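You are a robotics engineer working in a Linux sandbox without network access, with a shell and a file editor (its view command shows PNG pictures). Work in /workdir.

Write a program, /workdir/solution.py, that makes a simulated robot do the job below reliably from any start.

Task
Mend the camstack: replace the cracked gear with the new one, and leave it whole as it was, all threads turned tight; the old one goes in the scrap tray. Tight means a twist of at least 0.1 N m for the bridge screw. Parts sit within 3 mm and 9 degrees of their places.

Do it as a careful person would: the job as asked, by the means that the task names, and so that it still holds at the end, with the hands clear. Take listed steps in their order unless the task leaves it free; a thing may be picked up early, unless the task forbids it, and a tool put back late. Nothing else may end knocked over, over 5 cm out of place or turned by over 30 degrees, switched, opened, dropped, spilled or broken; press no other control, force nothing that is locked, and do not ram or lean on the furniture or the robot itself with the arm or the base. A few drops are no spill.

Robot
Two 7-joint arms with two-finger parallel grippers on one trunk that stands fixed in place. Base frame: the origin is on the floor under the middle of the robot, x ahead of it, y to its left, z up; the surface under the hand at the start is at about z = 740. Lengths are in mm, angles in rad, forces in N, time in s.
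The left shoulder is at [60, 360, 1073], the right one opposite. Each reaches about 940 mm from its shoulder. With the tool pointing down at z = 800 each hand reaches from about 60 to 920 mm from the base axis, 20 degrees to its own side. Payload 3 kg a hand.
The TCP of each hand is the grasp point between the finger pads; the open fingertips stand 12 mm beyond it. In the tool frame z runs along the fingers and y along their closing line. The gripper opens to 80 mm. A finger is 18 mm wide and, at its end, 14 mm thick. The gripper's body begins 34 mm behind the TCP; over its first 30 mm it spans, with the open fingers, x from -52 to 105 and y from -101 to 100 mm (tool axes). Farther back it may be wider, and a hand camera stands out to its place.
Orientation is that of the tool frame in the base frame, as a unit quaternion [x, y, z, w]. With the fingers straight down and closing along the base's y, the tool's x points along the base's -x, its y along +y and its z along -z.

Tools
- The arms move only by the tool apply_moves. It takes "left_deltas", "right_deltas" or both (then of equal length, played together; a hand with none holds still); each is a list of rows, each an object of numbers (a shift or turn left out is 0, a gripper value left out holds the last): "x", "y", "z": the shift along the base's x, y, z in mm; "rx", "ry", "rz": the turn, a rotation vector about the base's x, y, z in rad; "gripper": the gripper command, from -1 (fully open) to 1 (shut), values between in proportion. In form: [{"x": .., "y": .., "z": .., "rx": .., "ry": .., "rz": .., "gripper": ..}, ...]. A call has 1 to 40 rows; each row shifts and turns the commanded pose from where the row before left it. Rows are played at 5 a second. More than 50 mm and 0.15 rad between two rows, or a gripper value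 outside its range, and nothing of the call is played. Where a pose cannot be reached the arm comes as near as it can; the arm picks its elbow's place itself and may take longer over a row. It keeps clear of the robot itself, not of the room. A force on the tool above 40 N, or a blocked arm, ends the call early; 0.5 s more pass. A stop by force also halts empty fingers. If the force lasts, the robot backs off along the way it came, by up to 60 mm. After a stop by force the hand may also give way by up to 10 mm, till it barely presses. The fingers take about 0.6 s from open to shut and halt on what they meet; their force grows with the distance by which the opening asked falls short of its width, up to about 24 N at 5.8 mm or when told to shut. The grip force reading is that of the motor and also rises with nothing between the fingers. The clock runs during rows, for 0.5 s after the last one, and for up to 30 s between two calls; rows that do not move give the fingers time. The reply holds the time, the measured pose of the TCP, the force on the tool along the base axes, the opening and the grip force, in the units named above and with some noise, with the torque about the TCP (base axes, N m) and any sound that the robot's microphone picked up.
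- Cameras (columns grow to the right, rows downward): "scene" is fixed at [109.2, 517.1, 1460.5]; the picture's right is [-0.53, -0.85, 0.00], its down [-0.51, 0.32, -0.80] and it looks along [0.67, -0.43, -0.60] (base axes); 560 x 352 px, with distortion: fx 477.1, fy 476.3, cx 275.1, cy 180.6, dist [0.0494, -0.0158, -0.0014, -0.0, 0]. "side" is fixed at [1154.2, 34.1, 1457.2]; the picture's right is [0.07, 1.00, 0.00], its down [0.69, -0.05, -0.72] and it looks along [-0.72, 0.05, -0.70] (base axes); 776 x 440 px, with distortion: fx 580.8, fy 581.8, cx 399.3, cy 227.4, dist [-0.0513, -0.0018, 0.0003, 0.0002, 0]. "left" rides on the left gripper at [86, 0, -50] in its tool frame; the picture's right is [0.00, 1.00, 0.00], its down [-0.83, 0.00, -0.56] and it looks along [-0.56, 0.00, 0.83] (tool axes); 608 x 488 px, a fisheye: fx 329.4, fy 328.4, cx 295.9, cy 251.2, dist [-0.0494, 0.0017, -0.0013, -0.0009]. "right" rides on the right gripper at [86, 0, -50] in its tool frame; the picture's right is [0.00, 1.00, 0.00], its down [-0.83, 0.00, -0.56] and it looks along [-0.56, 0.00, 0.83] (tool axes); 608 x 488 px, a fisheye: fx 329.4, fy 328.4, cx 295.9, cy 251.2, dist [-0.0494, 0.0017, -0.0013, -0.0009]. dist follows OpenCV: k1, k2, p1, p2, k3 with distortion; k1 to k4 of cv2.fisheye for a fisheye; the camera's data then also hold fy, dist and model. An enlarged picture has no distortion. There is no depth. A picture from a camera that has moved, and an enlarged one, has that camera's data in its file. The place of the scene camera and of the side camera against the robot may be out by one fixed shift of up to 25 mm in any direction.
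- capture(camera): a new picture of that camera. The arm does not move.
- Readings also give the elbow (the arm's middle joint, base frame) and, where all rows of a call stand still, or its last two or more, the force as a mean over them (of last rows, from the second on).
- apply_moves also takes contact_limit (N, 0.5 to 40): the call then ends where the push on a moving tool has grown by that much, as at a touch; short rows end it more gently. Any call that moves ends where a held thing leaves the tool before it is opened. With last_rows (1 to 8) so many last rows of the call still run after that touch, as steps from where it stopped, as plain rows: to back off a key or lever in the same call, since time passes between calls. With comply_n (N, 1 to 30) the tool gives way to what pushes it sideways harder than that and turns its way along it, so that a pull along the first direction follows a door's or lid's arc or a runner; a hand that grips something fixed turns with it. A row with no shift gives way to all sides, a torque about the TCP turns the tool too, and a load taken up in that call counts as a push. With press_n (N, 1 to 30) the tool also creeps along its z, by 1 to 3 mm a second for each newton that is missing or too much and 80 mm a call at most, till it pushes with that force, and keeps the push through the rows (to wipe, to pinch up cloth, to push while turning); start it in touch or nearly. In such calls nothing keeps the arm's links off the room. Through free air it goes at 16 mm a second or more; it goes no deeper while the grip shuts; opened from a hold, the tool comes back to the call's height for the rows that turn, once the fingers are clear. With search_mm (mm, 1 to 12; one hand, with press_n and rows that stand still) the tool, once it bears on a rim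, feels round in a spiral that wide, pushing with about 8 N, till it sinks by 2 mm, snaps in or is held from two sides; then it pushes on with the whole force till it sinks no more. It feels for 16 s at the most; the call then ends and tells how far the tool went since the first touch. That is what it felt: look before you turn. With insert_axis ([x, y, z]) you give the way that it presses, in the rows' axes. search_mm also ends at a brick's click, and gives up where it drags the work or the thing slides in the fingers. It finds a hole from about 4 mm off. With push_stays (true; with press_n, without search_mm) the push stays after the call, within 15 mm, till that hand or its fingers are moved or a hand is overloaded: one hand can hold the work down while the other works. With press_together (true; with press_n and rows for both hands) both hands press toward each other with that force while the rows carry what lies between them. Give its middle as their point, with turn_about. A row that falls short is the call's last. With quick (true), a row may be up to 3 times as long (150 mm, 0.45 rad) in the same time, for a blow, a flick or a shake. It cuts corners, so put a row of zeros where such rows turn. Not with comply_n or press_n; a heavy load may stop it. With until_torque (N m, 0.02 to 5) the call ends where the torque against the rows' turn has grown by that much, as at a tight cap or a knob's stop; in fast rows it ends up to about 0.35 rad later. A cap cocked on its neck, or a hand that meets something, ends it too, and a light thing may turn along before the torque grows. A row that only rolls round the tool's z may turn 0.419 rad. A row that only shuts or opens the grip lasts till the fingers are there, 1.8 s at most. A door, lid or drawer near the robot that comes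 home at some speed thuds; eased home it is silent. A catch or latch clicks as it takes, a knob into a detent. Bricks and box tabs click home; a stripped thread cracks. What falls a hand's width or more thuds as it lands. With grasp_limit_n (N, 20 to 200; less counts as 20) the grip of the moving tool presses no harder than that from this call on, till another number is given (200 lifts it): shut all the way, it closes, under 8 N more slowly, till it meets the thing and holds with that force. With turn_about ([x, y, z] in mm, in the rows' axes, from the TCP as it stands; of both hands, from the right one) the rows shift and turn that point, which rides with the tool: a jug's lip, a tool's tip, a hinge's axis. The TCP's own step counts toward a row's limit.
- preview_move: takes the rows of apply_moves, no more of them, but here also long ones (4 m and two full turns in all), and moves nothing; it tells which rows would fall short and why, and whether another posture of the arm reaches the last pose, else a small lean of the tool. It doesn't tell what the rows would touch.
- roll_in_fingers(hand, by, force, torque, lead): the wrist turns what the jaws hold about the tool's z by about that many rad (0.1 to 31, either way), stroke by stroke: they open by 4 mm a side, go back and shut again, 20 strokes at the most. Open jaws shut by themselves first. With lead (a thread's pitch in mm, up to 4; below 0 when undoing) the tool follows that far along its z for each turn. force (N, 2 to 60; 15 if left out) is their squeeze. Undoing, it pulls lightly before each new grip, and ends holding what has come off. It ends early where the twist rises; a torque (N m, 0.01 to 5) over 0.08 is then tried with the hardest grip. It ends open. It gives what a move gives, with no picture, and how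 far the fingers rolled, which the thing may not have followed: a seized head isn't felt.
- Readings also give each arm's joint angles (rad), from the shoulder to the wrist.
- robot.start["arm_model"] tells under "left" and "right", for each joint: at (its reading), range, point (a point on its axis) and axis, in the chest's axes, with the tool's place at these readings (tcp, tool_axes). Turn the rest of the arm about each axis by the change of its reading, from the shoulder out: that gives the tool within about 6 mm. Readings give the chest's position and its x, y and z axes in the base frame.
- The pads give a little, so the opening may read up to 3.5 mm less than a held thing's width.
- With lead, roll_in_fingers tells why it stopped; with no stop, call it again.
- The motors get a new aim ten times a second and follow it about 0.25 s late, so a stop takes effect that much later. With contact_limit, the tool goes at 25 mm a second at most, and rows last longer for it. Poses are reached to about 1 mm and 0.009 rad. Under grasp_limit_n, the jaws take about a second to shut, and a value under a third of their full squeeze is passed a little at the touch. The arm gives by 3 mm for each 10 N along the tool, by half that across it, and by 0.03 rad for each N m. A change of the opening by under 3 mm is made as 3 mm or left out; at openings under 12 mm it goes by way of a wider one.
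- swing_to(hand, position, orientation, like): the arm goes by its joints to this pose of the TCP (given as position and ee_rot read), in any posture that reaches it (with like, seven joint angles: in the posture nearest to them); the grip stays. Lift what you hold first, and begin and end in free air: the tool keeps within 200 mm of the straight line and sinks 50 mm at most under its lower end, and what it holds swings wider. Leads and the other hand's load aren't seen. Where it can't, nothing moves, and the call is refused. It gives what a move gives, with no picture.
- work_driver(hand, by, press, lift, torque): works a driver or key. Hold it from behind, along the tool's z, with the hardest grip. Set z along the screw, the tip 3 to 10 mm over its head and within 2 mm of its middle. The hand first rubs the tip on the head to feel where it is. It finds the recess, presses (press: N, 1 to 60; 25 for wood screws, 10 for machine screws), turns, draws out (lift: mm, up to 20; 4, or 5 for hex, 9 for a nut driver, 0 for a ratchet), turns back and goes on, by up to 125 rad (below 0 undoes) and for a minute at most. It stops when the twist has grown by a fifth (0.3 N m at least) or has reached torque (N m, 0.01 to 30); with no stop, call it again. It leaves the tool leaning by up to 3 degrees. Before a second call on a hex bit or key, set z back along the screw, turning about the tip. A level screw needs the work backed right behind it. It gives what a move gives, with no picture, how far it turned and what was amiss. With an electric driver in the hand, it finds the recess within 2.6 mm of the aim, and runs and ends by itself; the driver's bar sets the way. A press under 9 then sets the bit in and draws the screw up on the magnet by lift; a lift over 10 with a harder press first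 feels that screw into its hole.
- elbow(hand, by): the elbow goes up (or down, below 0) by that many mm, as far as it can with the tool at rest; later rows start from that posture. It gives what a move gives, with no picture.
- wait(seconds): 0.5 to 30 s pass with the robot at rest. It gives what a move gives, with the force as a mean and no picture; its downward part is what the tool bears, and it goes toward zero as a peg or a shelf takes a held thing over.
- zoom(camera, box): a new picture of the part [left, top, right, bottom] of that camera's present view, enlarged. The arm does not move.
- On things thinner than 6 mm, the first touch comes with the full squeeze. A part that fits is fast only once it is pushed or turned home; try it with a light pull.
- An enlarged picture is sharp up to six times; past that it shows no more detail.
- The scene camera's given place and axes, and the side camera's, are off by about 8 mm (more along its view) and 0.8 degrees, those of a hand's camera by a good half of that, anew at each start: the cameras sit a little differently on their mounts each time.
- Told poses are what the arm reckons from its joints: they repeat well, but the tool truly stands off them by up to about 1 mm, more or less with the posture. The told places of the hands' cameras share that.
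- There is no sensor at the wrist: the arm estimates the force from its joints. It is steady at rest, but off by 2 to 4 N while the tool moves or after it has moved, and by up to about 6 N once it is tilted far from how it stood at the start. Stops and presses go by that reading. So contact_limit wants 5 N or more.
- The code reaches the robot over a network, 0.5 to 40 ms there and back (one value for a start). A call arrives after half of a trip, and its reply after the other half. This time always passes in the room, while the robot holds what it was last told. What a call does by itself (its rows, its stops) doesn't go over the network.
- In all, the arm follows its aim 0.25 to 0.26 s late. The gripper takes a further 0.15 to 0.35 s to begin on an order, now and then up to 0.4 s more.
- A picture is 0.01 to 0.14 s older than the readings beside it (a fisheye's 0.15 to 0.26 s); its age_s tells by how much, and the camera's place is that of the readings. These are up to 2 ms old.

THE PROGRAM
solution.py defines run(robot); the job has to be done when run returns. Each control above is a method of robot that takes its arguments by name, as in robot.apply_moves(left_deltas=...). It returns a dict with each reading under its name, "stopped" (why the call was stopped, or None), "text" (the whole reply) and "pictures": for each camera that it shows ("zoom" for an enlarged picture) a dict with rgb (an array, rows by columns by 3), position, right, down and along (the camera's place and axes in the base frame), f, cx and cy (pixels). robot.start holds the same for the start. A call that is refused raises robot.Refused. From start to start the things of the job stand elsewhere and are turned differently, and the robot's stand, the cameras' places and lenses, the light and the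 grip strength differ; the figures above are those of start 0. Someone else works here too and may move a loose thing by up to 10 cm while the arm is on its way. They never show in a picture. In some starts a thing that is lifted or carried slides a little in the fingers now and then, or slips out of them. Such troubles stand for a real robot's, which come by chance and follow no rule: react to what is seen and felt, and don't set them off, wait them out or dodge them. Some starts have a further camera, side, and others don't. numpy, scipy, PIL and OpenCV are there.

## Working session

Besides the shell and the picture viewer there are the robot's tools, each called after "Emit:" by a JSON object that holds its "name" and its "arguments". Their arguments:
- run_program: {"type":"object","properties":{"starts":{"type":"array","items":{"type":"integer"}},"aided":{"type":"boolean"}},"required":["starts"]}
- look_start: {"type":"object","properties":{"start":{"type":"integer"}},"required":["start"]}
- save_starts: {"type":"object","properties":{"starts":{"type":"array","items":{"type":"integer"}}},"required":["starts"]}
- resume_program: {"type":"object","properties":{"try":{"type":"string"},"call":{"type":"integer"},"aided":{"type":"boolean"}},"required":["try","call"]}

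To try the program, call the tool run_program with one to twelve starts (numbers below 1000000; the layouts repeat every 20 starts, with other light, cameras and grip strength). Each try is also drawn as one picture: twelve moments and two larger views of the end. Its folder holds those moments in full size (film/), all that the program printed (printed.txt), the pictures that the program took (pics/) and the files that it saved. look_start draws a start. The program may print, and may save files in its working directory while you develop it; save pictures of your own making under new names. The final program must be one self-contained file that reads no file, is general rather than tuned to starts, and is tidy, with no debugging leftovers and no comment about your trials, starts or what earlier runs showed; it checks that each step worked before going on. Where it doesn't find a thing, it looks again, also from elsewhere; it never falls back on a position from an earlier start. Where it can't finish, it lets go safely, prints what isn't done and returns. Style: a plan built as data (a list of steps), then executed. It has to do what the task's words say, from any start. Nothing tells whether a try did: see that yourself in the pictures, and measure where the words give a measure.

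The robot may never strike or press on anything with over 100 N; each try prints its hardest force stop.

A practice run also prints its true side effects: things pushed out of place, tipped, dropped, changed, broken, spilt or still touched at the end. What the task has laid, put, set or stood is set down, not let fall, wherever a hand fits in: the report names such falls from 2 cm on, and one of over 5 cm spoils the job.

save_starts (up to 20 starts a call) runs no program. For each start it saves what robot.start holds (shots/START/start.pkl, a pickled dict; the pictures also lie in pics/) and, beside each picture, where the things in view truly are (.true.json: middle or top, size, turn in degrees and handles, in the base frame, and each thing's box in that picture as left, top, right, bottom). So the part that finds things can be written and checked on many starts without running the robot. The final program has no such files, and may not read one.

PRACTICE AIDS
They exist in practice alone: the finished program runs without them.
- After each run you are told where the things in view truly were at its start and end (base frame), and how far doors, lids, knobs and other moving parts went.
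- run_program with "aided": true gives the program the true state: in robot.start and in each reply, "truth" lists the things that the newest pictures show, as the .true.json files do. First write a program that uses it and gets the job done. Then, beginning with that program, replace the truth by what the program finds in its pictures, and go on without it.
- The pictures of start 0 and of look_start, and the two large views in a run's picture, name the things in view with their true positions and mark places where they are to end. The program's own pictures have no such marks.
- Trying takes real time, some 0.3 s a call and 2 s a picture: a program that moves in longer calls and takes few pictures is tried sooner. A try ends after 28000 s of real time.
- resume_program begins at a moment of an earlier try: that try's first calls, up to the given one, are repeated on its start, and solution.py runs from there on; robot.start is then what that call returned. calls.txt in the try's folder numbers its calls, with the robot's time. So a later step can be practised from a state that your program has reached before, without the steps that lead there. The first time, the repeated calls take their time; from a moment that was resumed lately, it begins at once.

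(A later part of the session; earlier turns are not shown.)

Emit:
{"name": "run_program", "arguments": {"starts": [24,25,30,31,32,33,35,36,22,28,38,27], "aided": true}}

```text
start 24: the program ran to its end; ended at 1398 s after 533 calls; force stops 0; side effects: none; picture: runs/029_start24/film.png
truly, at the start (base frame, mm): new gear middle [677.0, -72.0, 747.0], turned 149.0 degrees; red zigzag cam middle [680.0, 100.0, 783.0], turned -90.0 degrees; yellow scallop cam middle [680.0, 100.0, 794.0], turned -90.0 degrees; green blind hem cam middle [680.0, 100.0, 805.0], turned -90.0 degrees; blue wave cam middle [680.0, 100.0, 816.0], turned -90.0 degrees; bearing bridge middle [680.0, 100.0, 827.0], turned -90.0 degrees; bridge screw middle [680.0, 152.0, 826.0], turned -90.0 degrees; bridge screw middle [680.0, 48.0, 826.0], turned -90.0 degrees; cracked gear middle [680.0, 100.0, 771.0], turned -90.0 degrees; scrap top [545.0, -189.0, 744.0], turned -82.0 degrees; scrap tray middle [545.0, -189.0, 754.0], turned -82.0 degrees; screw block middle [670.0, 420.0, 745.0], turned 0.0 degrees; cross screwdriver middle [701.0, -226.0, 755.0], turned 114.0 degrees
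truly, at the end (base frame, mm): new gear middle [680.0, 100.0, 771.0], turned 90.0 degrees; red zigzag cam middle [680.0, 100.0, 784.0], turned -88.0 degrees; yellow scallop cam middle [680.0, 100.0, 795.0], turned -90.0 degrees; green blind hem cam middle [680.0, 100.0, 806.0], turned -90.0 degrees; blue wave cam middle [680.0, 100.0, 817.0], turned -90.0 degrees; bearing bridge middle [680.0, 100.0, 827.0], turned -90.0 degrees; bridge screw middle [680.0, 152.0, 826.0], turned -116.0 degrees; bridge screw middle [680.0, 48.0, 826.0], turned -101.0 degrees; cracked gear middle [549.0, -189.0, 751.0], turned -80.0 degrees; scrap top [545.0, -189.0, 744.0], turned -82.0 degrees; screw block middle [671.0, 420.0, 745.0], turned 0.0 degrees; scrap tray middle [545.0, -189.0, 754.0], turned -82.0 degrees; cross screwdriver middle [704.0, -225.0, 755.0], turned 113.0 degrees
put in the left screw: the bridge could not be made out
The camstack is mended.

start 25: the program ran to its end; ended at 407 s after 155 calls; force stops 0; side effects: none; picture: runs/029_start25/film.png
truly, at the start (base frame, mm): new gear middle [584.0, -47.0, 747.0], turned 44.0 degrees; red zigzag cam middle [680.0, 100.0, 783.0], turned -90.0 degrees; yellow scallop cam middle [680.0, 100.0, 794.0], turned -90.0 degrees; green blind hem cam middle [680.0, 100.0, 805.0], turned -90.0 degrees; blue wave cam middle [680.0, 100.0, 816.0], turned -90.0 degrees; bearing bridge middle [680.0, 100.0, 827.0], turned -90.0 degrees; bridge screw middle [680.0, 152.0, 826.0], turned -90.0 degrees; bridge screw middle [680.0, 48.0, 826.0], turned -90.0 degrees; cracked gear middle [680.0, 100.0, 771.0], turned -90.0 degrees; scrap top [673.0, -171.0, 744.0], turned 31.0 degrees; scrap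 tray middle [673.0, -171.0, 754.0], turned 31.0 degrees; screw block middle [670.0, 420.0, 745.0], turned 0.0 degrees; cross screwdriver middle [804.0, -147.0, 755.0], turned 87.0 degrees
truly, at the end (base frame, mm): new gear middle [584.0, -47.0, 747.0], turned 44.0 degrees; red zigzag cam middle [680.0, 100.0, 783.0], turned -90.0 degrees; yellow scallop cam middle [680.0, 100.0, 794.0], turned -90.0 degrees; green blind hem cam middle [680.0, 100.0, 805.0], turned -90.0 degrees; blue wave cam middle [680.0, 100.0, 816.0], turned -90.0 degrees; bearing bridge middle [680.0, 100.0, 827.0], turned -90.0 degrees; bridge screw middle [516.0, 222.0, 748.0], turned 103.0 degrees; bridge screw middle [680.0, 48.0, 827.0], turned 78.0 degrees; cracked gear middle [680.0, 100.0, 771.0], turned -90.0 degrees; scrap top [673.0, -171.0, 744.0], turned 31.0 degrees; cross screwdriver middle [599.0, -338.0, 755.0], turned 90.0 degrees; screw block middle [670.0, 420.0, 745.0], turned 0.0 degrees; scrap tray middle [673.0, -171.0, 754.0], turned 31.0 degrees
take out the left screw: the screw block is not where it was
take out the left screw: the screw block is not where it was
take out the left screw: the screw block is not where it was
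take out the left screw: the screw block is not where it was
take out the left screw: the screw block is not where it was
take out the left screw: the screw block is not where it was
Not done: take out the left screw; take out the right screw; take off the bridge; take off the blue cam; take off the green cam; take off the yellow cam; take off the red cam; take off the cracked gear; put on the new gear; put on the red cam; put on the yellow cam; put on the green cam; put on the blue cam; put on the bridge; put in the left screw; put in the right screw; run in the left screw; run in the right screw; tighten the left screw; tighten the right screw; put the screwdriver back; put the cracked gear in the scrap tray; check that the screws are down

start 30: the program ran to its end; ended at 1588 s after 595 calls; force stops 0; side effects: none; picture: runs/029_start30/film.png
truly, at the start (base frame, mm): new gear middle [816.0, -107.0, 747.0], turned 168.0 degrees; red zigzag cam middle [780.0, 50.0, 783.0], turned -90.0 degrees; yellow scallop cam middle [780.0, 50.0, 794.0], turned -90.0 degrees; green blind hem cam middle [780.0, 50.0, 805.0], turned -90.0 degrees; blue wave cam middle [780.0, 50.0, 816.0], turned -90.0 degrees; bearing bridge middle [780.0, 50.0, 827.0], turned -90.0 degrees; bridge screw middle [780.0, 102.0, 826.0], turned -90.0 degrees; bridge screw middle [780.0, -2.0, 826.0], turned -90.0 degrees; cracked gear middle [780.0, 50.0, 771.0], turned -90.0 degrees; scrap top [701.0, -169.0, 744.0], turned -80.0 degrees; scrap tray middle [701.0, -169.0, 754.0], turned -80.0 degrees; screw block middle [770.0, 370.0, 745.0], turned 0.0 degrees
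truly, at the end (base frame, mm): new gear middle [780.0, 50.0, 771.0], turned 180.0 degrees; red zigzag cam middle [780.0, 50.0, 784.0], turned -90.0 degrees; yellow scallop cam middle [780.0, 50.0, 795.0], turned -90.0 degrees; green blind hem cam middle [780.0, 50.0, 806.0], turned -90.0 degrees; blue wave cam middle [780.0, 50.0, 817.0], turned -90.0 degrees; bearing bridge middle [780.0, 50.0, 827.0], turned -89.0 degrees; bridge screw middle [780.0, 102.0, 826.0], turned -116.0 degrees; bridge screw middle [780.0, -2.0, 826.0], turned -126.0 degrees; cracked gear middle [700.0, -166.0, 751.0], turned -79.0 degrees; scrap top [701.0, -169.0, 744.0], turned -80.0 degrees; screw block middle [772.0, 370.0, 745.0], turned 0.0 degrees; scrap tray middle [701.0, -169.0, 754.0], turned -80.0 degrees
The camstack is mended.

start 31: the program ran to its end; ended at 1414 s after 553 calls; force stops 0; side effects: none; picture: runs/029_start31/film.png
truly, at the start (base frame, mm): new gear middle [822.0, 5.0, 747.0], turned -57.0 degrees; red zigzag cam middle [680.0, 100.0, 783.0], turned -90.0 degrees; yellow scallop cam middle [680.0, 100.0, 794.0], turned -90.0 degrees; green blind hem cam middle [680.0, 100.0, 805.0], turned -90.0 degrees; blue wave cam middle [680.0, 100.0, 816.0], turned -90.0 degrees; bearing bridge middle [680.0, 100.0, 827.0], turned -90.0 degrees; bridge screw middle [680.0, 152.0, 826.0], turned -90.0 degrees; bridge screw middle [680.0, 48.0, 826.0], turned -90.0 degrees; cracked gear middle [680.0, 100.0, 771.0], turned -90.0 degrees; scrap top [577.0, -69.0, 744.0], turned 31.0 degrees; scrap tray middle [577.0, -69.0, 754.0], turned 31.0 degrees; cross screwdriver middle [758.0, -147.0, 755.0], turned 53.0 degrees; screw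 block middle [670.0, 420.0, 745.0], turned 0.0 degrees
truly, at the end (base frame, mm): new gear middle [680.0, 100.0, 771.0], turned -91.0 degrees; red zigzag cam middle [680.0, 100.0, 784.0], turned -94.0 degrees; yellow scallop cam middle [680.0, 100.0, 795.0], turned -90.0 degrees; green blind hem cam middle [680.0, 100.0, 806.0], turned -90.0 degrees; blue wave cam middle [680.0, 100.0, 817.0], turned -90.0 degrees; bearing bridge middle [680.0, 100.0, 827.0], turned -91.0 degrees; bridge screw middle [680.0, 152.0, 826.0], turned -108.0 degrees; bridge screw middle [680.0, 48.0, 826.0], turned -89.0 degrees; cracked gear middle [578.0, -67.0, 751.0], turned -164.0 degrees; scrap top [577.0, -69.0, 744.0], turned 31.0 degrees; screw block middle [672.0, 421.0, 745.0], turned 0.0 degrees
put on the new gear: the fingers did not get hold of the new gear
put on the new gear: the new gear is not where it was
The camstack is mended.

start 32: the program ran to its end; ended at 1411 s after 528 calls; force stops 0; side effects: none; picture: runs/029_start32/film.png
truly, at the start (base frame, mm): new gear middle [537.0, 26.0, 747.0], turned -105.0 degrees; red zigzag cam middle [730.0, 50.0, 783.0], turned -90.0 degrees; yellow scallop cam middle [730.0, 50.0, 794.0], turned -90.0 degrees; green blind hem cam middle [730.0, 50.0, 805.0], turned -90.0 degrees; blue wave cam middle [730.0, 50.0, 816.0], turned -90.0 degrees; bearing bridge middle [730.0, 50.0, 827.0], turned -90.0 degrees; bridge screw middle [730.0, 102.0, 826.0], turned -90.0 degrees; bridge screw middle [730.0, -2.0, 826.0], turned -90.0 degrees; cracked gear middle [730.0, 50.0, 771.0], turned -90.0 degrees; scrap top [634.0, -139.0, 744.0], turned -171.0 degrees; scrap tray middle [634.0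, -139.0, 754.0], turned -171.0 degrees; screw block middle [720.0, 370.0, 745.0], turned 0.0 degrees; cross screwdriver middle [749.0, -214.0, 755.0], turned 95.0 degrees
truly, at the end (base frame, mm): new gear middle [730.0, 50.0, 771.0], turned -90.0 degrees; red zigzag cam middle [730.0, 50.0, 784.0], turned -90.0 degrees; yellow scallop cam middle [730.0, 50.0, 795.0], turned -90.0 degrees; green blind hem cam middle [730.0, 51.0, 806.0], turned -90.0 degrees; blue wave cam middle [730.0, 51.0, 817.0], turned -90.0 degrees; bearing bridge middle [730.0, 50.0, 827.0], turned -91.0 degrees; bridge screw middle [730.0, 102.0, 826.0], turned -116.0 degrees; bridge screw middle [730.0, -2.0, 826.0], turned -147.0 degrees; cracked gear middle [634.0, -135.0, 751.0], turned -155.0 degrees; scrap top [634.0, -139.0, 744.0], turned -171.0 degrees; screw block middle [722.0, 370.0, 745.0], turned 0.0 degrees; scrap tray middle [634.0, -139.0, 754.0], turned -171.0 degrees; cross screwdriver middle [746.0, -215.0, 755.0], turned 94.0 degrees
The camstack is mended.

start 33: the program ran to its end; ended at 1475 s after 550 calls; force stops 0; side effects: none; picture: runs/029_start33/film.png
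truly, at the start (base frame, mm): new gear middle [835.0, 86.0, 747.0], turned -17.0 degrees; red zigzag cam middle [730.0, 50.0, 783.0], turned -90.0 degrees; yellow scallop cam middle [730.0, 50.0, 794.0], turned -90.0 degrees; green blind hem cam middle [730.0, 50.0, 805.0], turned -90.0 degrees; blue wave cam middle [730.0, 50.0, 816.0], turned -90.0 degrees; bearing bridge middle [730.0, 50.0, 827.0], turned -90.0 degrees; bridge screw middle [730.0, 102.0, 826.0], turned -90.0 degrees; bridge screw middle [730.0, -2.0, 826.0], turned -90.0 degrees; cracked gear middle [730.0, 50.0, 771.0], turned -90.0 degrees; scrap top [646.0, -129.0, 744.0], turned 148.0 degrees; scrap tray middle [646.0, -129.0, 754.0], turned 148.0 degrees; cross screwdriver middle [791.0, -164.0, 755.0], turned 81.0 degrees; screw block middle [720.0, 370.0, 745.0], turned 0.0 degrees
truly, at the end (base frame, mm): new gear middle [730.0, 50.0, 771.0], turned 1.0 degrees; red zigzag cam middle [730.0, 50.0, 784.0], turned -90.0 degrees; yellow scallop cam middle [730.0, 50.0, 795.0], turned -90.0 degrees; green blind hem cam middle [730.0, 50.0, 806.0], turned -90.0 degrees; blue wave cam middle [730.0, 50.0, 817.0], turned -90.0 degrees; bearing bridge middle [730.0, 51.0, 827.0], turned -89.0 degrees; bridge screw middle [730.0, 102.0, 826.0], turned -113.0 degrees; bridge screw middle [730.0, -2.0, 826.0], turned -133.0 degrees; cracked gear middle [649.0, -128.0, 751.0], turned -107.0 degrees; scrap top [646.0, -129.0, 744.0], turned 148.0 degrees; screw block middle [720.0, 369.0, 745.0], turned -1.0 degrees; scrap tray middle [646.0, -129.0, 754.0], turned 148.0 degrees
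The camstack is mended.

start 35: the program ran to its end; ended at 709 s after 290 calls; force stops 0; side effects: cs gear old is still touched; cs driver is still touched; picture: runs/029_start35/film.png
truly, at the start (base frame, mm): new gear middle [843.0, 67.0, 747.0], turned -180.0 degrees; red zigzag cam middle [730.0, 100.0, 783.0], turned -90.0 degrees; yellow scallop cam middle [730.0, 100.0, 794.0], turned -90.0 degrees; green blind hem cam middle [730.0, 100.0, 805.0], turned -90.0 degrees; blue wave cam middle [730.0, 100.0, 816.0], turned -90.0 degrees; bearing bridge middle [730.0, 100.0, 827.0], turned -90.0 degrees; bridge screw middle [730.0, 152.0, 826.0], turned -90.0 degrees; bridge screw middle [730.0, 48.0, 826.0], turned -90.0 degrees; cracked gear middle [730.0, 100.0, 771.0], turned -90.0 degrees; scrap top [598.0, 2.0, 744.0], turned 130.0 degrees; scrap tray middle [598.0, 2.0, 754.0], turned 130.0 degrees; cross screwdriver middle [760.0, -105.0, 755.0], turned 90.0 degrees
truly, at the end (base frame, mm): new gear middle [459.0, 20.0, 747.0], turned -180.0 degrees; red zigzag cam middle [501.0, 340.0, 746.0], turned -90.0 degrees; yellow scallop cam middle [500.0, 139.0, 746.0], turned -90.0 degrees; green blind hem cam middle [660.0, 260.0, 746.0], turned -90.0 degrees; blue wave cam middle [500.0, 239.0, 746.0], turned -90.0 degrees; bearing bridge middle [580.0, 239.0, 744.0], turned -90.0 degrees; bridge screw middle [741.0, 421.0, 751.0], turned 98.0 degrees; bridge screw middle [702.0, 421.0, 751.0], turned 94.0 degrees; cracked gear middle [538.0, 377.0, 970.0], turned -12.0 degrees; scrap top [598.0, 2.0, 744.0], turned 130.0 degrees; cross screwdriver middle [464.0, -414.0, 1059.0], turned 39.0 degrees; screw block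 middle [722.0, 420.0, 745.0], turned 0.0 degrees; scrap tray middle [598.0, 2.0, 754.0], turned 130.0 degrees
take off the cracked gear: the left hand did not get to its aim (out of reach)
take off the cracked gear: the left hand did not get to its aim (out of reach)
take off the cracked gear: the left hand did not get to its aim (out of reach)
take off the cracked gear: the left hand did not get to its aim (out of reach)
take off the cracked gear: the left hand did not get to its aim (out of reach)
take off the cracked gear: the left hand did not get to its aim (out of reach)
lay down what the hands hold: the left hand did not get to its aim (out of reach)
lay down what the hands hold: the left hand did not get to its aim (out of reach)
lay down what the hands hold: the left hand did not get to its aim (out of reach)
lay down what the hands hold: the left hand did not get to its aim (out of reach)
lay down what the hands hold: the left hand did not get to its aim (out of reach)
lay down what the hands hold: the left hand did not get to its aim (out of reach)
move the hands clear: the left hand did not get to its aim (out of reach)
move the hands clear: the left hand did not get to its aim (out of reach)
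move the hands clear: the left hand did not get to its aim (out of reach)
move the hands clear: the left hand did not get to its aim (out of reach)
move the hands clear: the left hand did not get to its aim (out of reach)
move the hands clear: the left hand did not get to its aim (out of reach)
Not done: take off the cracked gear; put on the new gear; put on the red cam; put on the yellow cam; put on the green cam; put on the blue cam; put on the bridge; put in the left screw; put in the right screw; run in the left screw; run in the right screw; tighten the left screw; tighten the right screw; put the screwdriver back; put the cracked gear in the scrap tray; check that the screws are down

start 36: the program ran to its end; ended at 1452 s after 578 calls; force stops 1, the hardest at 40 N; side effects: none; picture: runs/029_start36/film.png
truly, at the start (base frame, mm): new gear middle [799.0, 9.0, 747.0], turned 137.0 degrees; red zigzag cam middle [680.0, 100.0, 783.0], turned -90.0 degrees; yellow scallop cam middle [680.0, 100.0, 794.0], turned -90.0 degrees; green blind hem cam middle [680.0, 100.0, 805.0], turned -90.0 degrees; blue wave cam middle [680.0, 100.0, 816.0], turned -90.0 degrees; bearing bridge middle [680.0, 100.0, 827.0], turned -90.0 degrees; bridge screw middle [680.0, 152.0, 826.0], turned -90.0 degrees; bridge screw middle [680.0, 48.0, 826.0], turned -90.0 degrees; cracked gear middle [680.0, 100.0, 771.0], turned -90.0 degrees; scrap top [686.0, -144.0, 744.0], turned -109.0 degrees; screw block middle [670.0, 420.0, 745.0], turned 0.0 degrees; scrap tray middle [686.0, -144.0, 754.0], turned -109.0 degrees
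truly, at the end (base frame, mm): new gear middle [680.0, 100.0, 771.0], turned 90.0 degrees; red zigzag cam middle [680.0, 100.0, 784.0], turned -90.0 degrees; yellow scallop cam middle [680.0, 100.0, 795.0], turned -90.0 degrees; green blind hem cam middle [680.0, 100.0, 806.0], turned -91.0 degrees; blue wave cam middle [680.0, 100.0, 817.0], turned -90.0 degrees; bearing bridge middle [680.0, 100.0, 827.0], turned -89.0 degrees; bridge screw middle [680.0, 152.0, 826.0], turned -158.0 degrees; bridge screw middle [680.0, 48.0, 826.0], turned -171.0 degrees; cracked gear middle [689.0, -139.0, 751.0], turned 161.0 degrees; scrap top [686.0, -144.0, 744.0], turned -109.0 degrees; screw block middle [672.0, 420.0, 745.0], turned 0.0 degrees
The camstack is mended.

start 22: the program ran to its end; ended at 1402 s after 533 calls; force stops 0; side effects: none; picture: runs/029_start22/film.png
truly, at the start (base frame, mm): new gear middle [631.0, -13.0, 747.0], turned 80.0 degrees; red zigzag cam middle [730.0, 50.0, 783.0], turned -90.0 degrees; yellow scallop cam middle [730.0, 50.0, 794.0], turned -90.0 degrees; green blind hem cam middle [730.0, 50.0, 805.0], turned -90.0 degrees; blue wave cam middle [730.0, 50.0, 816.0], turned -90.0 degrees; bearing bridge middle [730.0, 50.0, 827.0], turned -90.0 degrees; bridge screw middle [730.0, 102.0, 826.0], turned -90.0 degrees; bridge screw middle [730.0, -2.0, 826.0], turned -90.0 degrees; cracked gear middle [730.0, 50.0, 771.0], turned -90.0 degrees; scrap top [626.0, -205.0, 744.0], turned 0.0 degrees; scrap tray middle [626.0, -205.0, 754.0], turned 0.0 degrees; cross screwdriver middle [794.0, -227.0, 755.0], turned 120.0 degrees; screw block middle [720.0, 370.0, 745.0], turned 0.0 degrees
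truly, at the end (base frame, mm): new gear middle [730.0, 50.0, 771.0], turned -1.0 degrees; red zigzag cam middle [730.0, 50.0, 784.0], turned -90.0 degrees; yellow scallop cam middle [730.0, 50.0, 795.0], turned -90.0 degrees; green blind hem cam middle [730.0, 50.0, 806.0], turned -90.0 degrees; blue wave cam middle [730.0, 50.0, 817.0], turned -90.0 degrees; bearing bridge middle [730.0, 50.0, 827.0], turned -89.0 degrees; bridge screw middle [730.0, 102.0, 826.0], turned -143.0 degrees; bridge screw middle [730.0, -2.0, 826.0], turned -119.0 degrees; cracked gear middle [629.0, -202.0, 751.0], turned -150.0 degrees; scrap top [626.0, -205.0, 744.0], turned 0.0 degrees; scrap tray middle [626.0, -205.0, 754.0], turned 0.0 degrees; screw block middle [720.0, 370.0, 745.0], turned 0.0 degrees
put in the left screw: the bridge could not be made out
The camstack is mended.

start 28: the program ran to its end; ended at 1515 s after 591 calls; force stops 0; side effects: cs gear old is still touched; picture: runs/029_start28/film.png
truly, at the start (base frame, mm): new gear middle [614.0, 110.0, 747.0], turned -73.0 degrees; red zigzag cam middle [780.0, 100.0, 783.0], turned -90.0 degrees; yellow scallop cam middle [780.0, 100.0, 794.0], turned -90.0 degrees; green blind hem cam middle [780.0, 100.0, 805.0], turned -90.0 degrees; blue wave cam middle [780.0, 100.0, 816.0], turned -90.0 degrees; bearing bridge middle [780.0, 100.0, 827.0], turned -90.0 degrees; bridge screw middle [780.0, 152.0, 826.0], turned -90.0 degrees; bridge screw middle [780.0, 48.0, 826.0], turned -90.0 degrees; cracked gear middle [780.0, 100.0, 771.0], turned -90.0 degrees; scrap top [794.0, -102.0, 744.0], turned -111.0 degrees; scrap tray middle [794.0, -102.0, 754.0], turned -111.0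 degrees; screw block middle [770.0, 420.0, 745.0], turned 0.0 degrees; cross screwdriver middle [902.0, -134.0, 755.0], turned 95.0 degrees
truly, at the end (base frame, mm): new gear middle [780.0, 100.0, 771.0], turned -89.0 degrees; red zigzag cam middle [780.0, 100.0, 784.0], turned -90.0 degrees; yellow scallop cam middle [780.0, 100.0, 795.0], turned -90.0 degrees; green blind hem cam middle [780.0, 101.0, 806.0], turned -90.0 degrees; blue wave cam middle [780.0, 101.0, 817.0], turned -90.0 degrees; bearing bridge middle [779.0, 101.0, 827.0], turned -90.0 degrees; bridge screw middle [780.0, 152.0, 826.0], turned -124.0 degrees; bridge screw middle [780.0, 48.0, 826.0], turned -149.0 degrees; cracked gear middle [520.0, 340.0, 846.0], turned -90.0 degrees; scrap top [794.0, -102.0, 744.0], turned -111.0 degrees; screw block middle [772.0, 420.0, 745.0], turned 0.0 degrees
put the cracked gear in the scrap tray: the right hand did not get to its aim (out of reach)
put the cracked gear in the scrap tray: the right hand did not get to its aim (out of reach)
put the cracked gear in the scrap tray: the right hand did not get to its aim (out of reach)
put the cracked gear in the scrap tray: the right hand did not get to its aim (out of reach)
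put the cracked gear in the scrap tray: the right hand did not get to its aim (out of reach)
put the cracked gear in the scrap tray: the right hand did not get to its aim (out of reach)
lay down what the hands hold: the right hand did not get to its aim (out of reach)
lay down what the hands hold: the right hand did not get to its aim (out of reach)
lay down what the hands hold: the right hand did not get to its aim (out of reach)
lay down what the hands hold: the right hand did not get to its aim (out of reach)
lay down what the hands hold: the right hand did not get to its aim (out of reach)
lay down what the hands hold: the right hand did not get to its aim (out of reach)
move the hands clear: the right hand did not get to its aim (out of reach)
move the hands clear: the right hand did not get to its aim (out of reach)
move the hands clear: the right hand did not get to its aim (out of reach)
move the hands clear: the right hand did not get to its aim (out of reach)
move the hands clear: the right hand did not get to its aim (out of reach)
move the hands clear: the right hand did not get to its aim (out of reach)
Not done: put the cracked gear in the scrap tray; check that the screws are down

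start 38: the program ran to its end; ended at 1463 s after 545 calls; force stops 0; side effects: none; picture: runs/029_start38/film.png
truly, at the start (base frame, mm): new gear middle [790.0, -43.0, 747.0], turned -124.0 degrees; red zigzag cam middle [680.0, 0.0, 783.0], turned -90.0 degrees; yellow scallop cam middle [680.0, 0.0, 794.0], turned -90.0 degrees; green blind hem cam middle [680.0, 0.0, 805.0], turned -90.0 degrees; blue wave cam middle [680.0, 0.0, 816.0], turned -90.0 degrees; bearing bridge middle [680.0, 0.0, 827.0], turned -90.0 degrees; bridge screw middle [680.0, 52.0, 826.0], turned -90.0 degrees; bridge screw middle [680.0, -52.0, 826.0], turned -90.0 degrees; cracked gear middle [680.0, 0.0, 771.0], turned -90.0 degrees; scrap top [571.0, -204.0, 744.0], turned -90.0 degrees; scrap tray middle [571.0, -204.0, 754.0], turned -90.0 degrees; cross screwdriver middle [789.0, -210.0, 755.0], turned 86.0 degrees; screw block middle [670.0, 320.0, 745.0], turned 0.0 degrees
truly, at the end (base frame, mm): new gear middle [680.0, 0.0, 771.0], turned -90.0 degrees; red zigzag cam middle [680.0, 0.0, 784.0], turned -90.0 degrees; yellow scallop cam middle [680.0, 0.0, 795.0], turned -90.0 degrees; green blind hem cam middle [680.0, 0.0, 806.0], turned -90.0 degrees; blue wave cam middle [680.0, 1.0, 817.0], turned -90.0 degrees; bearing bridge middle [679.0, 1.0, 827.0], turned -91.0 degrees; bridge screw middle [680.0, 52.0, 826.0], turned -148.0 degrees; bridge screw middle [680.0, -52.0, 826.0], turned -90.0 degrees; cracked gear middle [575.0, -200.0, 751.0], turned -134.0 degrees; scrap top [571.0, -204.0, 744.0], turned -90.0 degrees; screw block middle [672.0, 320.0, 745.0], turned 0.0 degrees; scrap tray middle [571.0, -204.0, 754.0],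 turned -90.0 degrees
The camstack is mended.

start 27: the program ran to its end; ended at 802 s after 345 calls; force stops 0; side effects: none; picture: runs/029_start27/film.png
truly, at the start (base frame, mm): new gear middle [731.0, -92.0, 747.0], turned -157.0 degrees; red zigzag cam middle [680.0, 50.0, 783.0], turned -90.0 degrees; yellow scallop cam middle [680.0, 50.0, 794.0], turned -90.0 degrees; green blind hem cam middle [680.0, 50.0, 805.0], turned -90.0 degrees; blue wave cam middle [680.0, 50.0, 816.0], turned -90.0 degrees; bearing bridge middle [680.0, 50.0, 827.0], turned -90.0 degrees; bridge screw middle [680.0, 102.0, 826.0], turned -90.0 degrees; bridge screw middle [680.0, -2.0, 826.0], turned -90.0 degrees; cracked gear middle [680.0, 50.0, 771.0], turned -90.0 degrees; scrap top [598.0, -211.0, 744.0], turned -81.0 degrees; scrap tray middle [598.0, -211.0, 754.0], turned -81.0 degrees; cross screwdriver middle [744.0, -241.0, 755.0], turned 57.0 degrees; screw block middle [670.0, 370.0, 745.0], turned 0.0 degrees; leaflet middle [949.0, 130.0, 873.0], turned -86.0 degrees
truly, at the end (base frame, mm): new gear middle [680.0, 50.0, 771.0], turned 180.0 degrees; red zigzag cam middle [680.0, 50.0, 784.0], turned -90.0 degrees; yellow scallop cam middle [680.0, 50.0, 795.0], turned -90.0 degrees; green blind hem cam middle [680.0, 50.0, 806.0], turned -90.0 degrees; blue wave cam middle [680.0, 50.0, 817.0], turned -90.0 degrees; bearing bridge middle [594.0, 89.0, 744.0], turned -80.0 degrees; bridge screw middle [690.0, 370.0, 751.0], turned 97.0 degrees; bridge screw middle [652.0, 370.0, 751.0], turned 88.0 degrees; cracked gear middle [721.0, 239.0, 747.0], turned -90.0 degrees; scrap top [598.0, -211.0, 744.0], turned -81.0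 degrees; screw block middle [671.0, 370.0, 745.0], turned 0.0 degrees; scrap tray middle [598.0, -211.0, 754.0], turned -81.0 degrees; cross screwdriver middle [697.0, -297.0, 755.0], turned 90.0 degrees
take off the bridge: the bridge has left the fingers
put on the bridge: no hand can get at the bridge
put on the bridge: no hand can get at the bridge
put on the bridge: no hand can get at the bridge
put on the bridge: no hand can get at the bridge
put on the bridge: no hand can get at the bridge
put on the bridge: no hand can get at the bridge
Not done: put on the bridge; put in the left screw; put in the right screw; run in the left screw; run in the right screw; tighten the left screw; tighten the right screw; put the screwdriver back; put the cracked gear in the scrap tray; check that the screws are down
```

```bash
cd /workdir; for s in 25 35 28; do echo "--- $s"; grep -m1 -B14 -A5 "FAILED" runs/029_start$s/log.txt | cut -c1-330; done
```

```text
--- 25
      #87 l mv (682.0 148.9 867.6 y-63.7 l0.0) err [-0.2 -0.2 -0.7] 0.2 w 0.0 F [0.7, 0.0, 0.5] 
      #88 l mv (682.0 148.9 861.3 y-63.7 l0.0) err [-0.2 -0.5  0.1] 0.3 w 0.0 F [0.3, -1.5, 1.3] 
      #89 l mv (681.8 148.4 839.4 y-63.6 l0.2) err [ 0.7  0.4 10.8] 0.0 w 0.0 F [-1.0, -0.2, 1.5] touch
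      #90 l mv (682.5 148.8 858.2 y-63.6 l0.2) err [-0.4  0.3  0.1] 0.0 w 0.0 F [0.3, 0.4, -1.1] 
    feel 2.90
      #91 l mv (682.0 148.9 853.2 y-63.7 l0.0) err [ 0.4 -0.2 -0.1] 0.4 w 20.0 F [1.5, -0.7, 0.6] 
      #92 l mv (682.0 148.9 845.2 y-63.7 l0.0) err [-0.4 -0.1 -0.3] 0.4 w 20.0 F [0.2, -0.5, 1.2] 
  #93 roll_in_fingers {'hand': 'left', 'by': -31, 'force': 25, 'lead': -1.0} t 325.3 (680.1 152.7 850.8 y106.6 l0.8) w 9.9 | it has come off its thread and is still held | ['fingers rolled: -12.392', 'strokes: 5']
        joint 7 margin 0.05 [ 0.63  0.59 -0.34  1.78  0.26  0.82  2.03]
      #94 l mv (680.1 152.7 875.8 y106.6 l0.8) err [-0.3 -0.5  0.5] 0.0 w 9.9 F [-0.3, -0.4, -1.2] 
      #96 l mv (680.0 152.1 878.6 y-54.6 l0.7) err [0.  0.  0.1] 0.0 w 9.9 F [-0.9, 0.1, 0.1] 
      #97 l mv (672.2 420.9 878.6 y-39.3 l0.0) err [-0.1  0.2  0.1] 0.5 w 9.9 F [-0.5, -0.8, 0.8] 
      #98 l mv (672.2 420.9 830.0 y-39.3 l0.0) err [-0.3  0.  -0.4] 0.2 w 9.9 F [0.0, 0.0, 0.6] 
    v027 l inspect screw block 0.59 NO (673.7 420.0 740.0 y0.1) moved [ 1.5 -0.9  0. ] [0. 0. 0.] T[670.0, 420.0, 745.0] y0 t0
!! FAILED take out the left screw : the screw block is not where it was t 334.1
      #100 l mv (671.9 420.9 878.5 y-39.3 l0.2) err [-0.1 -0.3  0.3] 0.0 w 9.9 F [0.0, -0.4, 0.2] 
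      #101 l mv (590.0 230.0 1090.0 y0.0 l0.0) err [-0.4  0.5  0.8] 0.3 w 9.9 F [-0.3, -1.4, -0.1] 
    v029 l inspect screw block 0.92 OK (671.8 421.1 740.0 y-0.1) moved [1.8 1.1 0. ] [ 0.   0.  -0.2] T[670.0, 420.0, 745.0] y0 t0
      #104 l mv (671.8 421.1 878.5 y-39.3 l0.0) err [ 0.4  0.  -0.5] 0.4 w 9.9 F [0.1, -0.6, 0.5] 
      #105 l mv (671.8 421.1 830.0 y-39.3 l0.0) err [0.1 0.2 0.1] 0.3 w 9.9 F [-1.0, 0.4, -0.6] 
--- 35
      #246 l mv (665.2 100.3 871.0 y-179.8 l40.0) err [-0.2 -0.5 -0.4] 0.3 w 62.0 F [2.1, -0.7, 0.4] 
      #247 l mv (665.2 100.3 845.5 y-179.8 l40.0) err [ 0.5 -0.1  0.3] 0.3 w 62.0 F [1.9, -2.2, -0.2] 
    v055 l inspect cracked gear 0.81 OK (729.6 100.7 764.1 y-0.3) moved [-0.4  0.1  0. ] [ 0.   0.  -0.5] T[730.0, 100.0, 771.0] y-90 t0
      #249 l mv (693.7 100.9 811.1 y179.7 l40.0) err [-0.4  0.2 -0.5] 0.3 w 55.2 F [1.0, -2.0, 0.9] 
      #250 l mv (722.6 100.7 776.6 y179.7 l40.0) err [ 0.5 -0.2  0.2] 0.2 w 55.0 F [-1.0, 0.9, 0.4] 
   picked w 50.6
        joint 6 margin 0.16 [-2.19 -1.03  2.26  1.38 -2.21 -0.42 -0.13]
      #252 l mv (723.0 100.6 855.7 y179.8 l39.9) err [-0.5 -0.3 -0.6] 0.0 w 50.6 F [1.5, -2.6, -2.0] 
        joint 6 margin 0.13 [-2.18 -1.02  2.23  1.38 -2.21 -0.45 -0.13]
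      #253 l mv (722.5 100.3 870.5 y179.8 l39.9) err [ 0.1  0.3 -0.5] 0.0 w 50.6 F [-0.6, -0.5, 1.5] 
        joint 5 margin -0.00 [-2.76 -0.43  2.85  2.03 -2.86 -0.01 -0.11]
      #254 l mv (593.4 379.9 870.5 y179.8 l39.9) err [ 40.9 -91.9   1.3] 1.0 w 50.8 F [0.8, -2.8, 0.5] SHORT left hand out of reach, approached as far as the arm can: row 5 (row 5: joint 3, 5 at its end (1 is at the shoulder); short by 12.0 mm and 0.017 rad) | left joints allow a turn about the tool's z of: [3.491, -2.269]
        joint 5 margin -0.01 [-2.78 -0.42  2.86  2.04 -2.87 -0.01 -0.12]
      #255 l mv (593.4 379.9 870.5 y179.8 l39.9) err [ 37.  -82.5   1.2] 1.4 w 50.8 F [-0.6, -1.6, 0.7] SHORT left hand out of reach, approached as far as the arm can: row 1 (row 1: joint 3, 5 at its end (1 is at the shoulder); short by 23.0 mm and 0.017 rad) | left joints allow a turn about the tool's z of: [3.491, -2.269]
!! FAILED take off the cracked gear : the left hand did not get to its aim (out of reach) t 679.5
        joint 5 margin -0.01 [-2.78 -0.4   2.85  2.07 -2.87  0.   -0.13]
      #256 l mv (593.4 379.8 870.9 y-179.5 l39.9) err [ 31.7 -72.9   2.6] 1.7 w 50.8 F [-0.7, -0.2, 1.0] SHORT left hand out of reach, approached as far as the arm can: row 1 (row 1: joint 3, 5 at its end (1 is at the shoulder); short by 20.0 mm and 0.017 rad) | left joints allow a turn about the tool's z of: [3.491, -2.269]
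        joint 5 margin 0.00 [-2.78 -0.39  2.84  2.09 -2.86  0.01 -0.15]
      #257 l mv (593.4 379.8 870.9 y-179.5 l39.9) err [ 27.8 -64.8   1.9] 2.4 w 50.8 F [-2.0, -1.3, 1.5] SHORT left hand out of reach, approached as far as the arm can: row 1 (row 1: joint 3, 5 at its end (1 is at the shoulder); short by 31.0 mm and 0.017 rad) | left joints allow a turn about the tool's z of: [3.491, -2.269]
!! FAILED take off the cracked gear : the left hand did not get to its aim (out of reach) t 681.2
--- 28
      #544 r mv (850.4 -193.1 876.5 y96.0 l16.6) err [0.4 0.2 0.5] 0.0 w 38.6 F [-0.1, -1.6, -0.9] 
      #545 r mv (480.0 -400.0 1060.0 y39.6 l0.0) err [-0.2  0.3 -0.9] 0.3 w 38.6 F [0.2, -1.1, 0.6] 
      #546 l mv (590.0 230.0 1090.0 y0.0 l0.0) err [-0.2  0.2  0.1] 0.2 w 80.0 F [-0.4, 0.8, 1.0] 
    v101 l inspect scrap tray 0.87 OK (793.4 -98.4 739.9 y68.7) moved [-1.6  6.6  0. ] [ 0.   0.  -0.2] 
   pick right cracked gear (519.7 339.9 755.9 y-135.4 l15.0)
      #549 l mv (480.0 400.0 1060.0 y-39.5 l0.0) err [-0.5 -0.1  0.2] 0.0 w 80.0 F [-0.5, -0.8, 0.0] 
      #550 r mv (503.1 323.6 872.9 y-135.4 l15.0) err [-0.8 -1.1  0.5] 0.6 w 71.0 F [0.0, -1.3, -1.8] 
      #551 r mv (503.1 323.6 842.8 y-135.4 l15.0) err [0.8 0.1 0.2] 0.6 w 71.0 F [-0.8, -1.2, -1.5] 
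    v102 r inspect cracked gear 0.78 OK (519.5 339.7 739.9 y-0.3) moved [-0.2 -0.2  0. ] [0.  0.  0.1] T[520.0, 341.0, 747.0] y-90 t0
      #553 r mv (511.2 331.5 799.4 y-135.3 l15.0) err [-0.7 -0.3  0.7] 0.2 w 64.0 F [1.0, -1.9, -0.5] 
      #554 r mv (519.5 339.7 755.9 y-135.3 l15.0) err [ 0.5  0.2 -0. ] 0.3 w 64.0 F [1.6, 0.0, 0.7] 
   picked w 51.1
      #556 r mv (519.9 339.8 874.7 y-135.3 l14.9) err [ -0.1   0.  -20.8] 0.1 w 51.1 F [2.3, -0.9, -0.1] SHORT right hand out of reach, approached as far as the arm can: row 3 (row 3: the arm would meet the other arm; short by 20.0 mm and 0.0 rad) | right joints allow a turn about the tool's z of: [0.175, -0.873]
      #557 r mv (519.9 339.8 874.7 y-135.3 l14.9) err [  0.    0.3 -20.4] 0.0 w 51.1 F [1.7, -1.3, 0.0] SHORT right hand out of reach, approached as far as the arm can: row 1 (row 1: the arm would meet the other arm; short by 21.0 mm and 0.0 rad) | right joints allow a turn about the tool's z of: [0.175, -0.873]
!! FAILED put the cracked gear in the scrap tray : the right hand did not get to its aim (out of reach) t 1491.1
      #558 r mv (519.9 340.1 881.0 y-135.3 l14.9) err [  0.    0.  -26.9] 0.0 w 51.1 F [1.7, -1.3, -0.2] SHORT right hand out of reach, approached as far as the arm can: row 1 (row 1: the arm would meet the other arm; short by 27.0 mm and 0.0 rad) | right joints allow a turn about the tool's z of: [0.175, -0.873]
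      #559 r mv (519.9 340.1 881.0 y-135.3 l14.9) err [  0.    0.  -26.8] 0.0 w 51.1 F [1.6, -1.3, -0.1] SHORT right hand out of reach, approached as far as the arm can: row 1 (row 1: the arm would meet the other arm; short by 27.0 mm and 0.0 rad) | right joints allow a turn about the tool's z of: [0.175, -0.873]
!! FAILED put the cracked gear in the scrap tray : the right hand did not get to its aim (out of reach) t 1492.6
      #560 r mv (519.9 340.1 881.0 y-135.3 l14.9) err [  0.    0.  -26.8] 0.0 w 51.1 F [1.7, -1.3, -0.1] SHORT right hand out of reach, approached as far as the arm can: row 1 (row 1: the arm would meet the other arm; short by 27.0 mm and 0.0 rad) | right joints allow a turn about the tool's z of: [0.175, -0.873]
      #561 r mv (519.9 340.1 881.0 y-135.3 l14.9) err [  0.    0.  -26.8] 0.0 w 51.1 F [1.7, -1.4, -0.2] SHORT right hand out of reach, approached as far as the arm can: row 1 (row 1: the arm would meet the other arm; short by 27.0 mm and 0.0 rad) | right joints allow a turn about the tool's z of: [0.175, -0.873]
```

```bash
cd /workdir; echo "--- 27"; grep -m1 -B8 -A22 "FAILED" runs/029_start27/log.txt | cut -c1-230; for s in 24 22; do grep -B1 "FAILED" runs/029_start$s/log.txt | cut -c1-200; done; grep -c "margin" runs/029_start*/log.txt
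```

```text
--- 27
      #165 l mv (680.5 50.6 927.1 y-89.9 l0.0) err [ 0.6 -0.9 -0.5] 0.5 w 44.9 F [-0.5, 3.2, -0.3] 
    v040 l inspect bridge 0.88 OK (680.9 51.2 822.9 y0.2) moved [0.4 0.7 0. ] [0.  0.  0.1] T[680.0, 50.0, 827.0] y-90 t0
      #167 l mv (680.9 51.2 882.1 y-89.8 l0.0) err [-0.4 -0.1 -0.1] 0.5 w 37.8 F [-1.0, 1.1, 1.5] 
      #168 l mv (680.9 51.2 837.1 y-89.8 l0.0) err [0.3 0.7 0.1] 0.2 w 37.8 F [0.4, 0.3, 1.7] 
   picked w 21.6
      #170 l mv (680.9 51.9 857.1 y-89.8 l0.2) err [-0.1 -0.5  0. ] 0.0 w 21.6 F [0.9, 0.0, -0.4] 
      #171 l mv (680.8 51.4 869.1 y-89.8 l0.2) err [ 0.  -0.2 -0.3] 0.0 w 21.6 F [1.0, 1.0, -1.1] 
      #172 l mv (520.0 180.7 869.1 y-89.8 l0.2) err [ 60.3 -47.4   0.6] 0.2 w 0.0 F [-0.1, 0.9, 1.1] STOP stopped in row 4 (left hand): the held thing left the tool; the commanded pose is now the measured one
!! FAILED take off the bridge : the bridge has left the fingers t 546.4
      #173 l mv (590.0 230.0 1090.0 y0.0 l0.0) err [-0.8  0.8  0.3] 0.3 w 80.0 F [0.9, 0.6, 0.0] 
    v042 l inspect bridge 0.92 OK (596.7 91.0 739.9 y9.9) moved [1.7 1.  0. ] [0.  0.  0.2] T[594.0, 89.0, 744.0] y-80 t180
== step 11 take off the blue cam t 549.6 call 175
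   pick left blue cam (680.5 50.6 825.1 y-89.9 l0.0)
      #176 l mv (680.5 50.6 915.1 y-89.9 l0.0) err [0.4 0.  0.5] 0.5 w 69.0 F [-0.7, 0.7, 2.0] 
    v043 l inspect blue cam 0.91 OK (680.5 51.3 810.9 y-0.1) moved [-0.   0.7  0. ] [ 0.   0.  -0.1] T[680.0, 50.0, 816.0] y-90 t0
      #178 l mv (680.5 51.3 870.1 y-90.1 l0.0) err [-0.  -0.7  0.2] 0.5 w 61.9 F [0.3, 1.6, 1.5] 
      #179 l mv (680.5 51.3 825.1 y-90.1 l0.0) err [-0.3  0.4 -0.6] 0.3 w 61.9 F [0.4, 1.6, 2.9] 
   picked w 48.3
      #181 l mv (680.4 52.0 856.4 y-90.2 l0.1) err [ 0.3 -0.7  0.4] 0.0 w 48.3 F [0.7, 1.3, -1.5] 
      #182 l mv (680.7 51.3 868.4 y-90.2 l0.1) err [-0.2  0.1 -0.7] 0.0 w 48.3 F [0.0, 0.0, -0.1] 
      #183 l mv (519.9 200.7 868.4 y-90.2 l0.1) err [-0.1  1.  -0.2] 0.1 w 48.3 F [0.9, -0.7, -0.3] 
      #184 l mv (519.9 200.7 793.4 y-90.2 l0.1) err [-0.6 -0.4 -0. ] 0.1 w 48.3 F [-0.8, 1.5, 0.7] 
    v044 l inspect blue cam 0.86 OK (519.7 198.5 779.8 y0.1) moved [ 0.2 -1.  -0.1] [-0.2 -0.   0.1] T[519.0, 198.0, 785.0] y-90 t0 in tool [-1.8  0.4 13.6]
      #186 l mv (520.0 201.7 763.5 y-90.3 l0.1) err [ 0.8 -0.3  0.5] 0.2 w 48.3 F [0.3, 1.3, 0.6] 
      #187 l mv (520.0 201.7 747.5 y-90.3 l0.1) err [ 0.2 -0.2  6.2] 0.2 w 48.3 F [1.1, 2.2, 1.6] touch
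      #189 l mv (520.8 201.4 843.7 y-90.2 l0.3) err [-0.8  0.  -0.1] 0.1 w 55.4 F [-0.1, 0.6, 0.3] 
    v045 l inspect blue cam 0.93 OK (520.9 199.0 739.9 y-0.0) moved [ 0.9 -1.   0. ] [0. 0. 0.] T[520.0, 199.0, 746.0] y-90 t0
== step 12 take off the green cam t 572.1 call 190
   pick left green cam (680.5 50.6 814.1 y-89.9 l0.0)
      #191 l mv (520.0 201.4 867.5 y-90.2 l0.4) err [ 0.   0.2 -0.1] 0.5 w 69.3 F [1.4, 1.6, 0.7] 
      #192 l mv (680.5 50.6 904.1 y-89.9 l0.0) err [-0.1 -0.4 -0.5] 0.4 w 69.3 F [0.5, 2.0, -1.0] 
    v076 l inspect bridge 0.38 NO (680.4 99.1 823.6 y-1.0) moved [-0.5  0.6  0. ] [ 0.  0. -1.] T[680.0, 100.0, 827.0] y-90 t0
!! FAILED put in the left screw : the bridge could not be made out t 811.1
    v078 l inspect bridge 0.44 NO (730.9 49.9 823.1 y0.3) moved [0.1 0.6 0. ] [0.  0.  0.1] T[730.0, 50.0, 827.0] y-90 t0
!! FAILED put in the left screw : the bridge could not be made out t 810.3
runs/029_start22/log.txt:9
runs/029_start24/log.txt:4
runs/029_start25/log.txt:2
runs/029_start27/log.txt:10
runs/029_start28/log.txt:10
runs/029_start30/log.txt:7
runs/029_start31/log.txt:11
runs/029_start32/log.txt:9
runs/029_start33/log.txt:8
runs/029_start35/log.txt:49
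runs/029_start36/log.txt:4
runs/029_start38/log.txt:4
```

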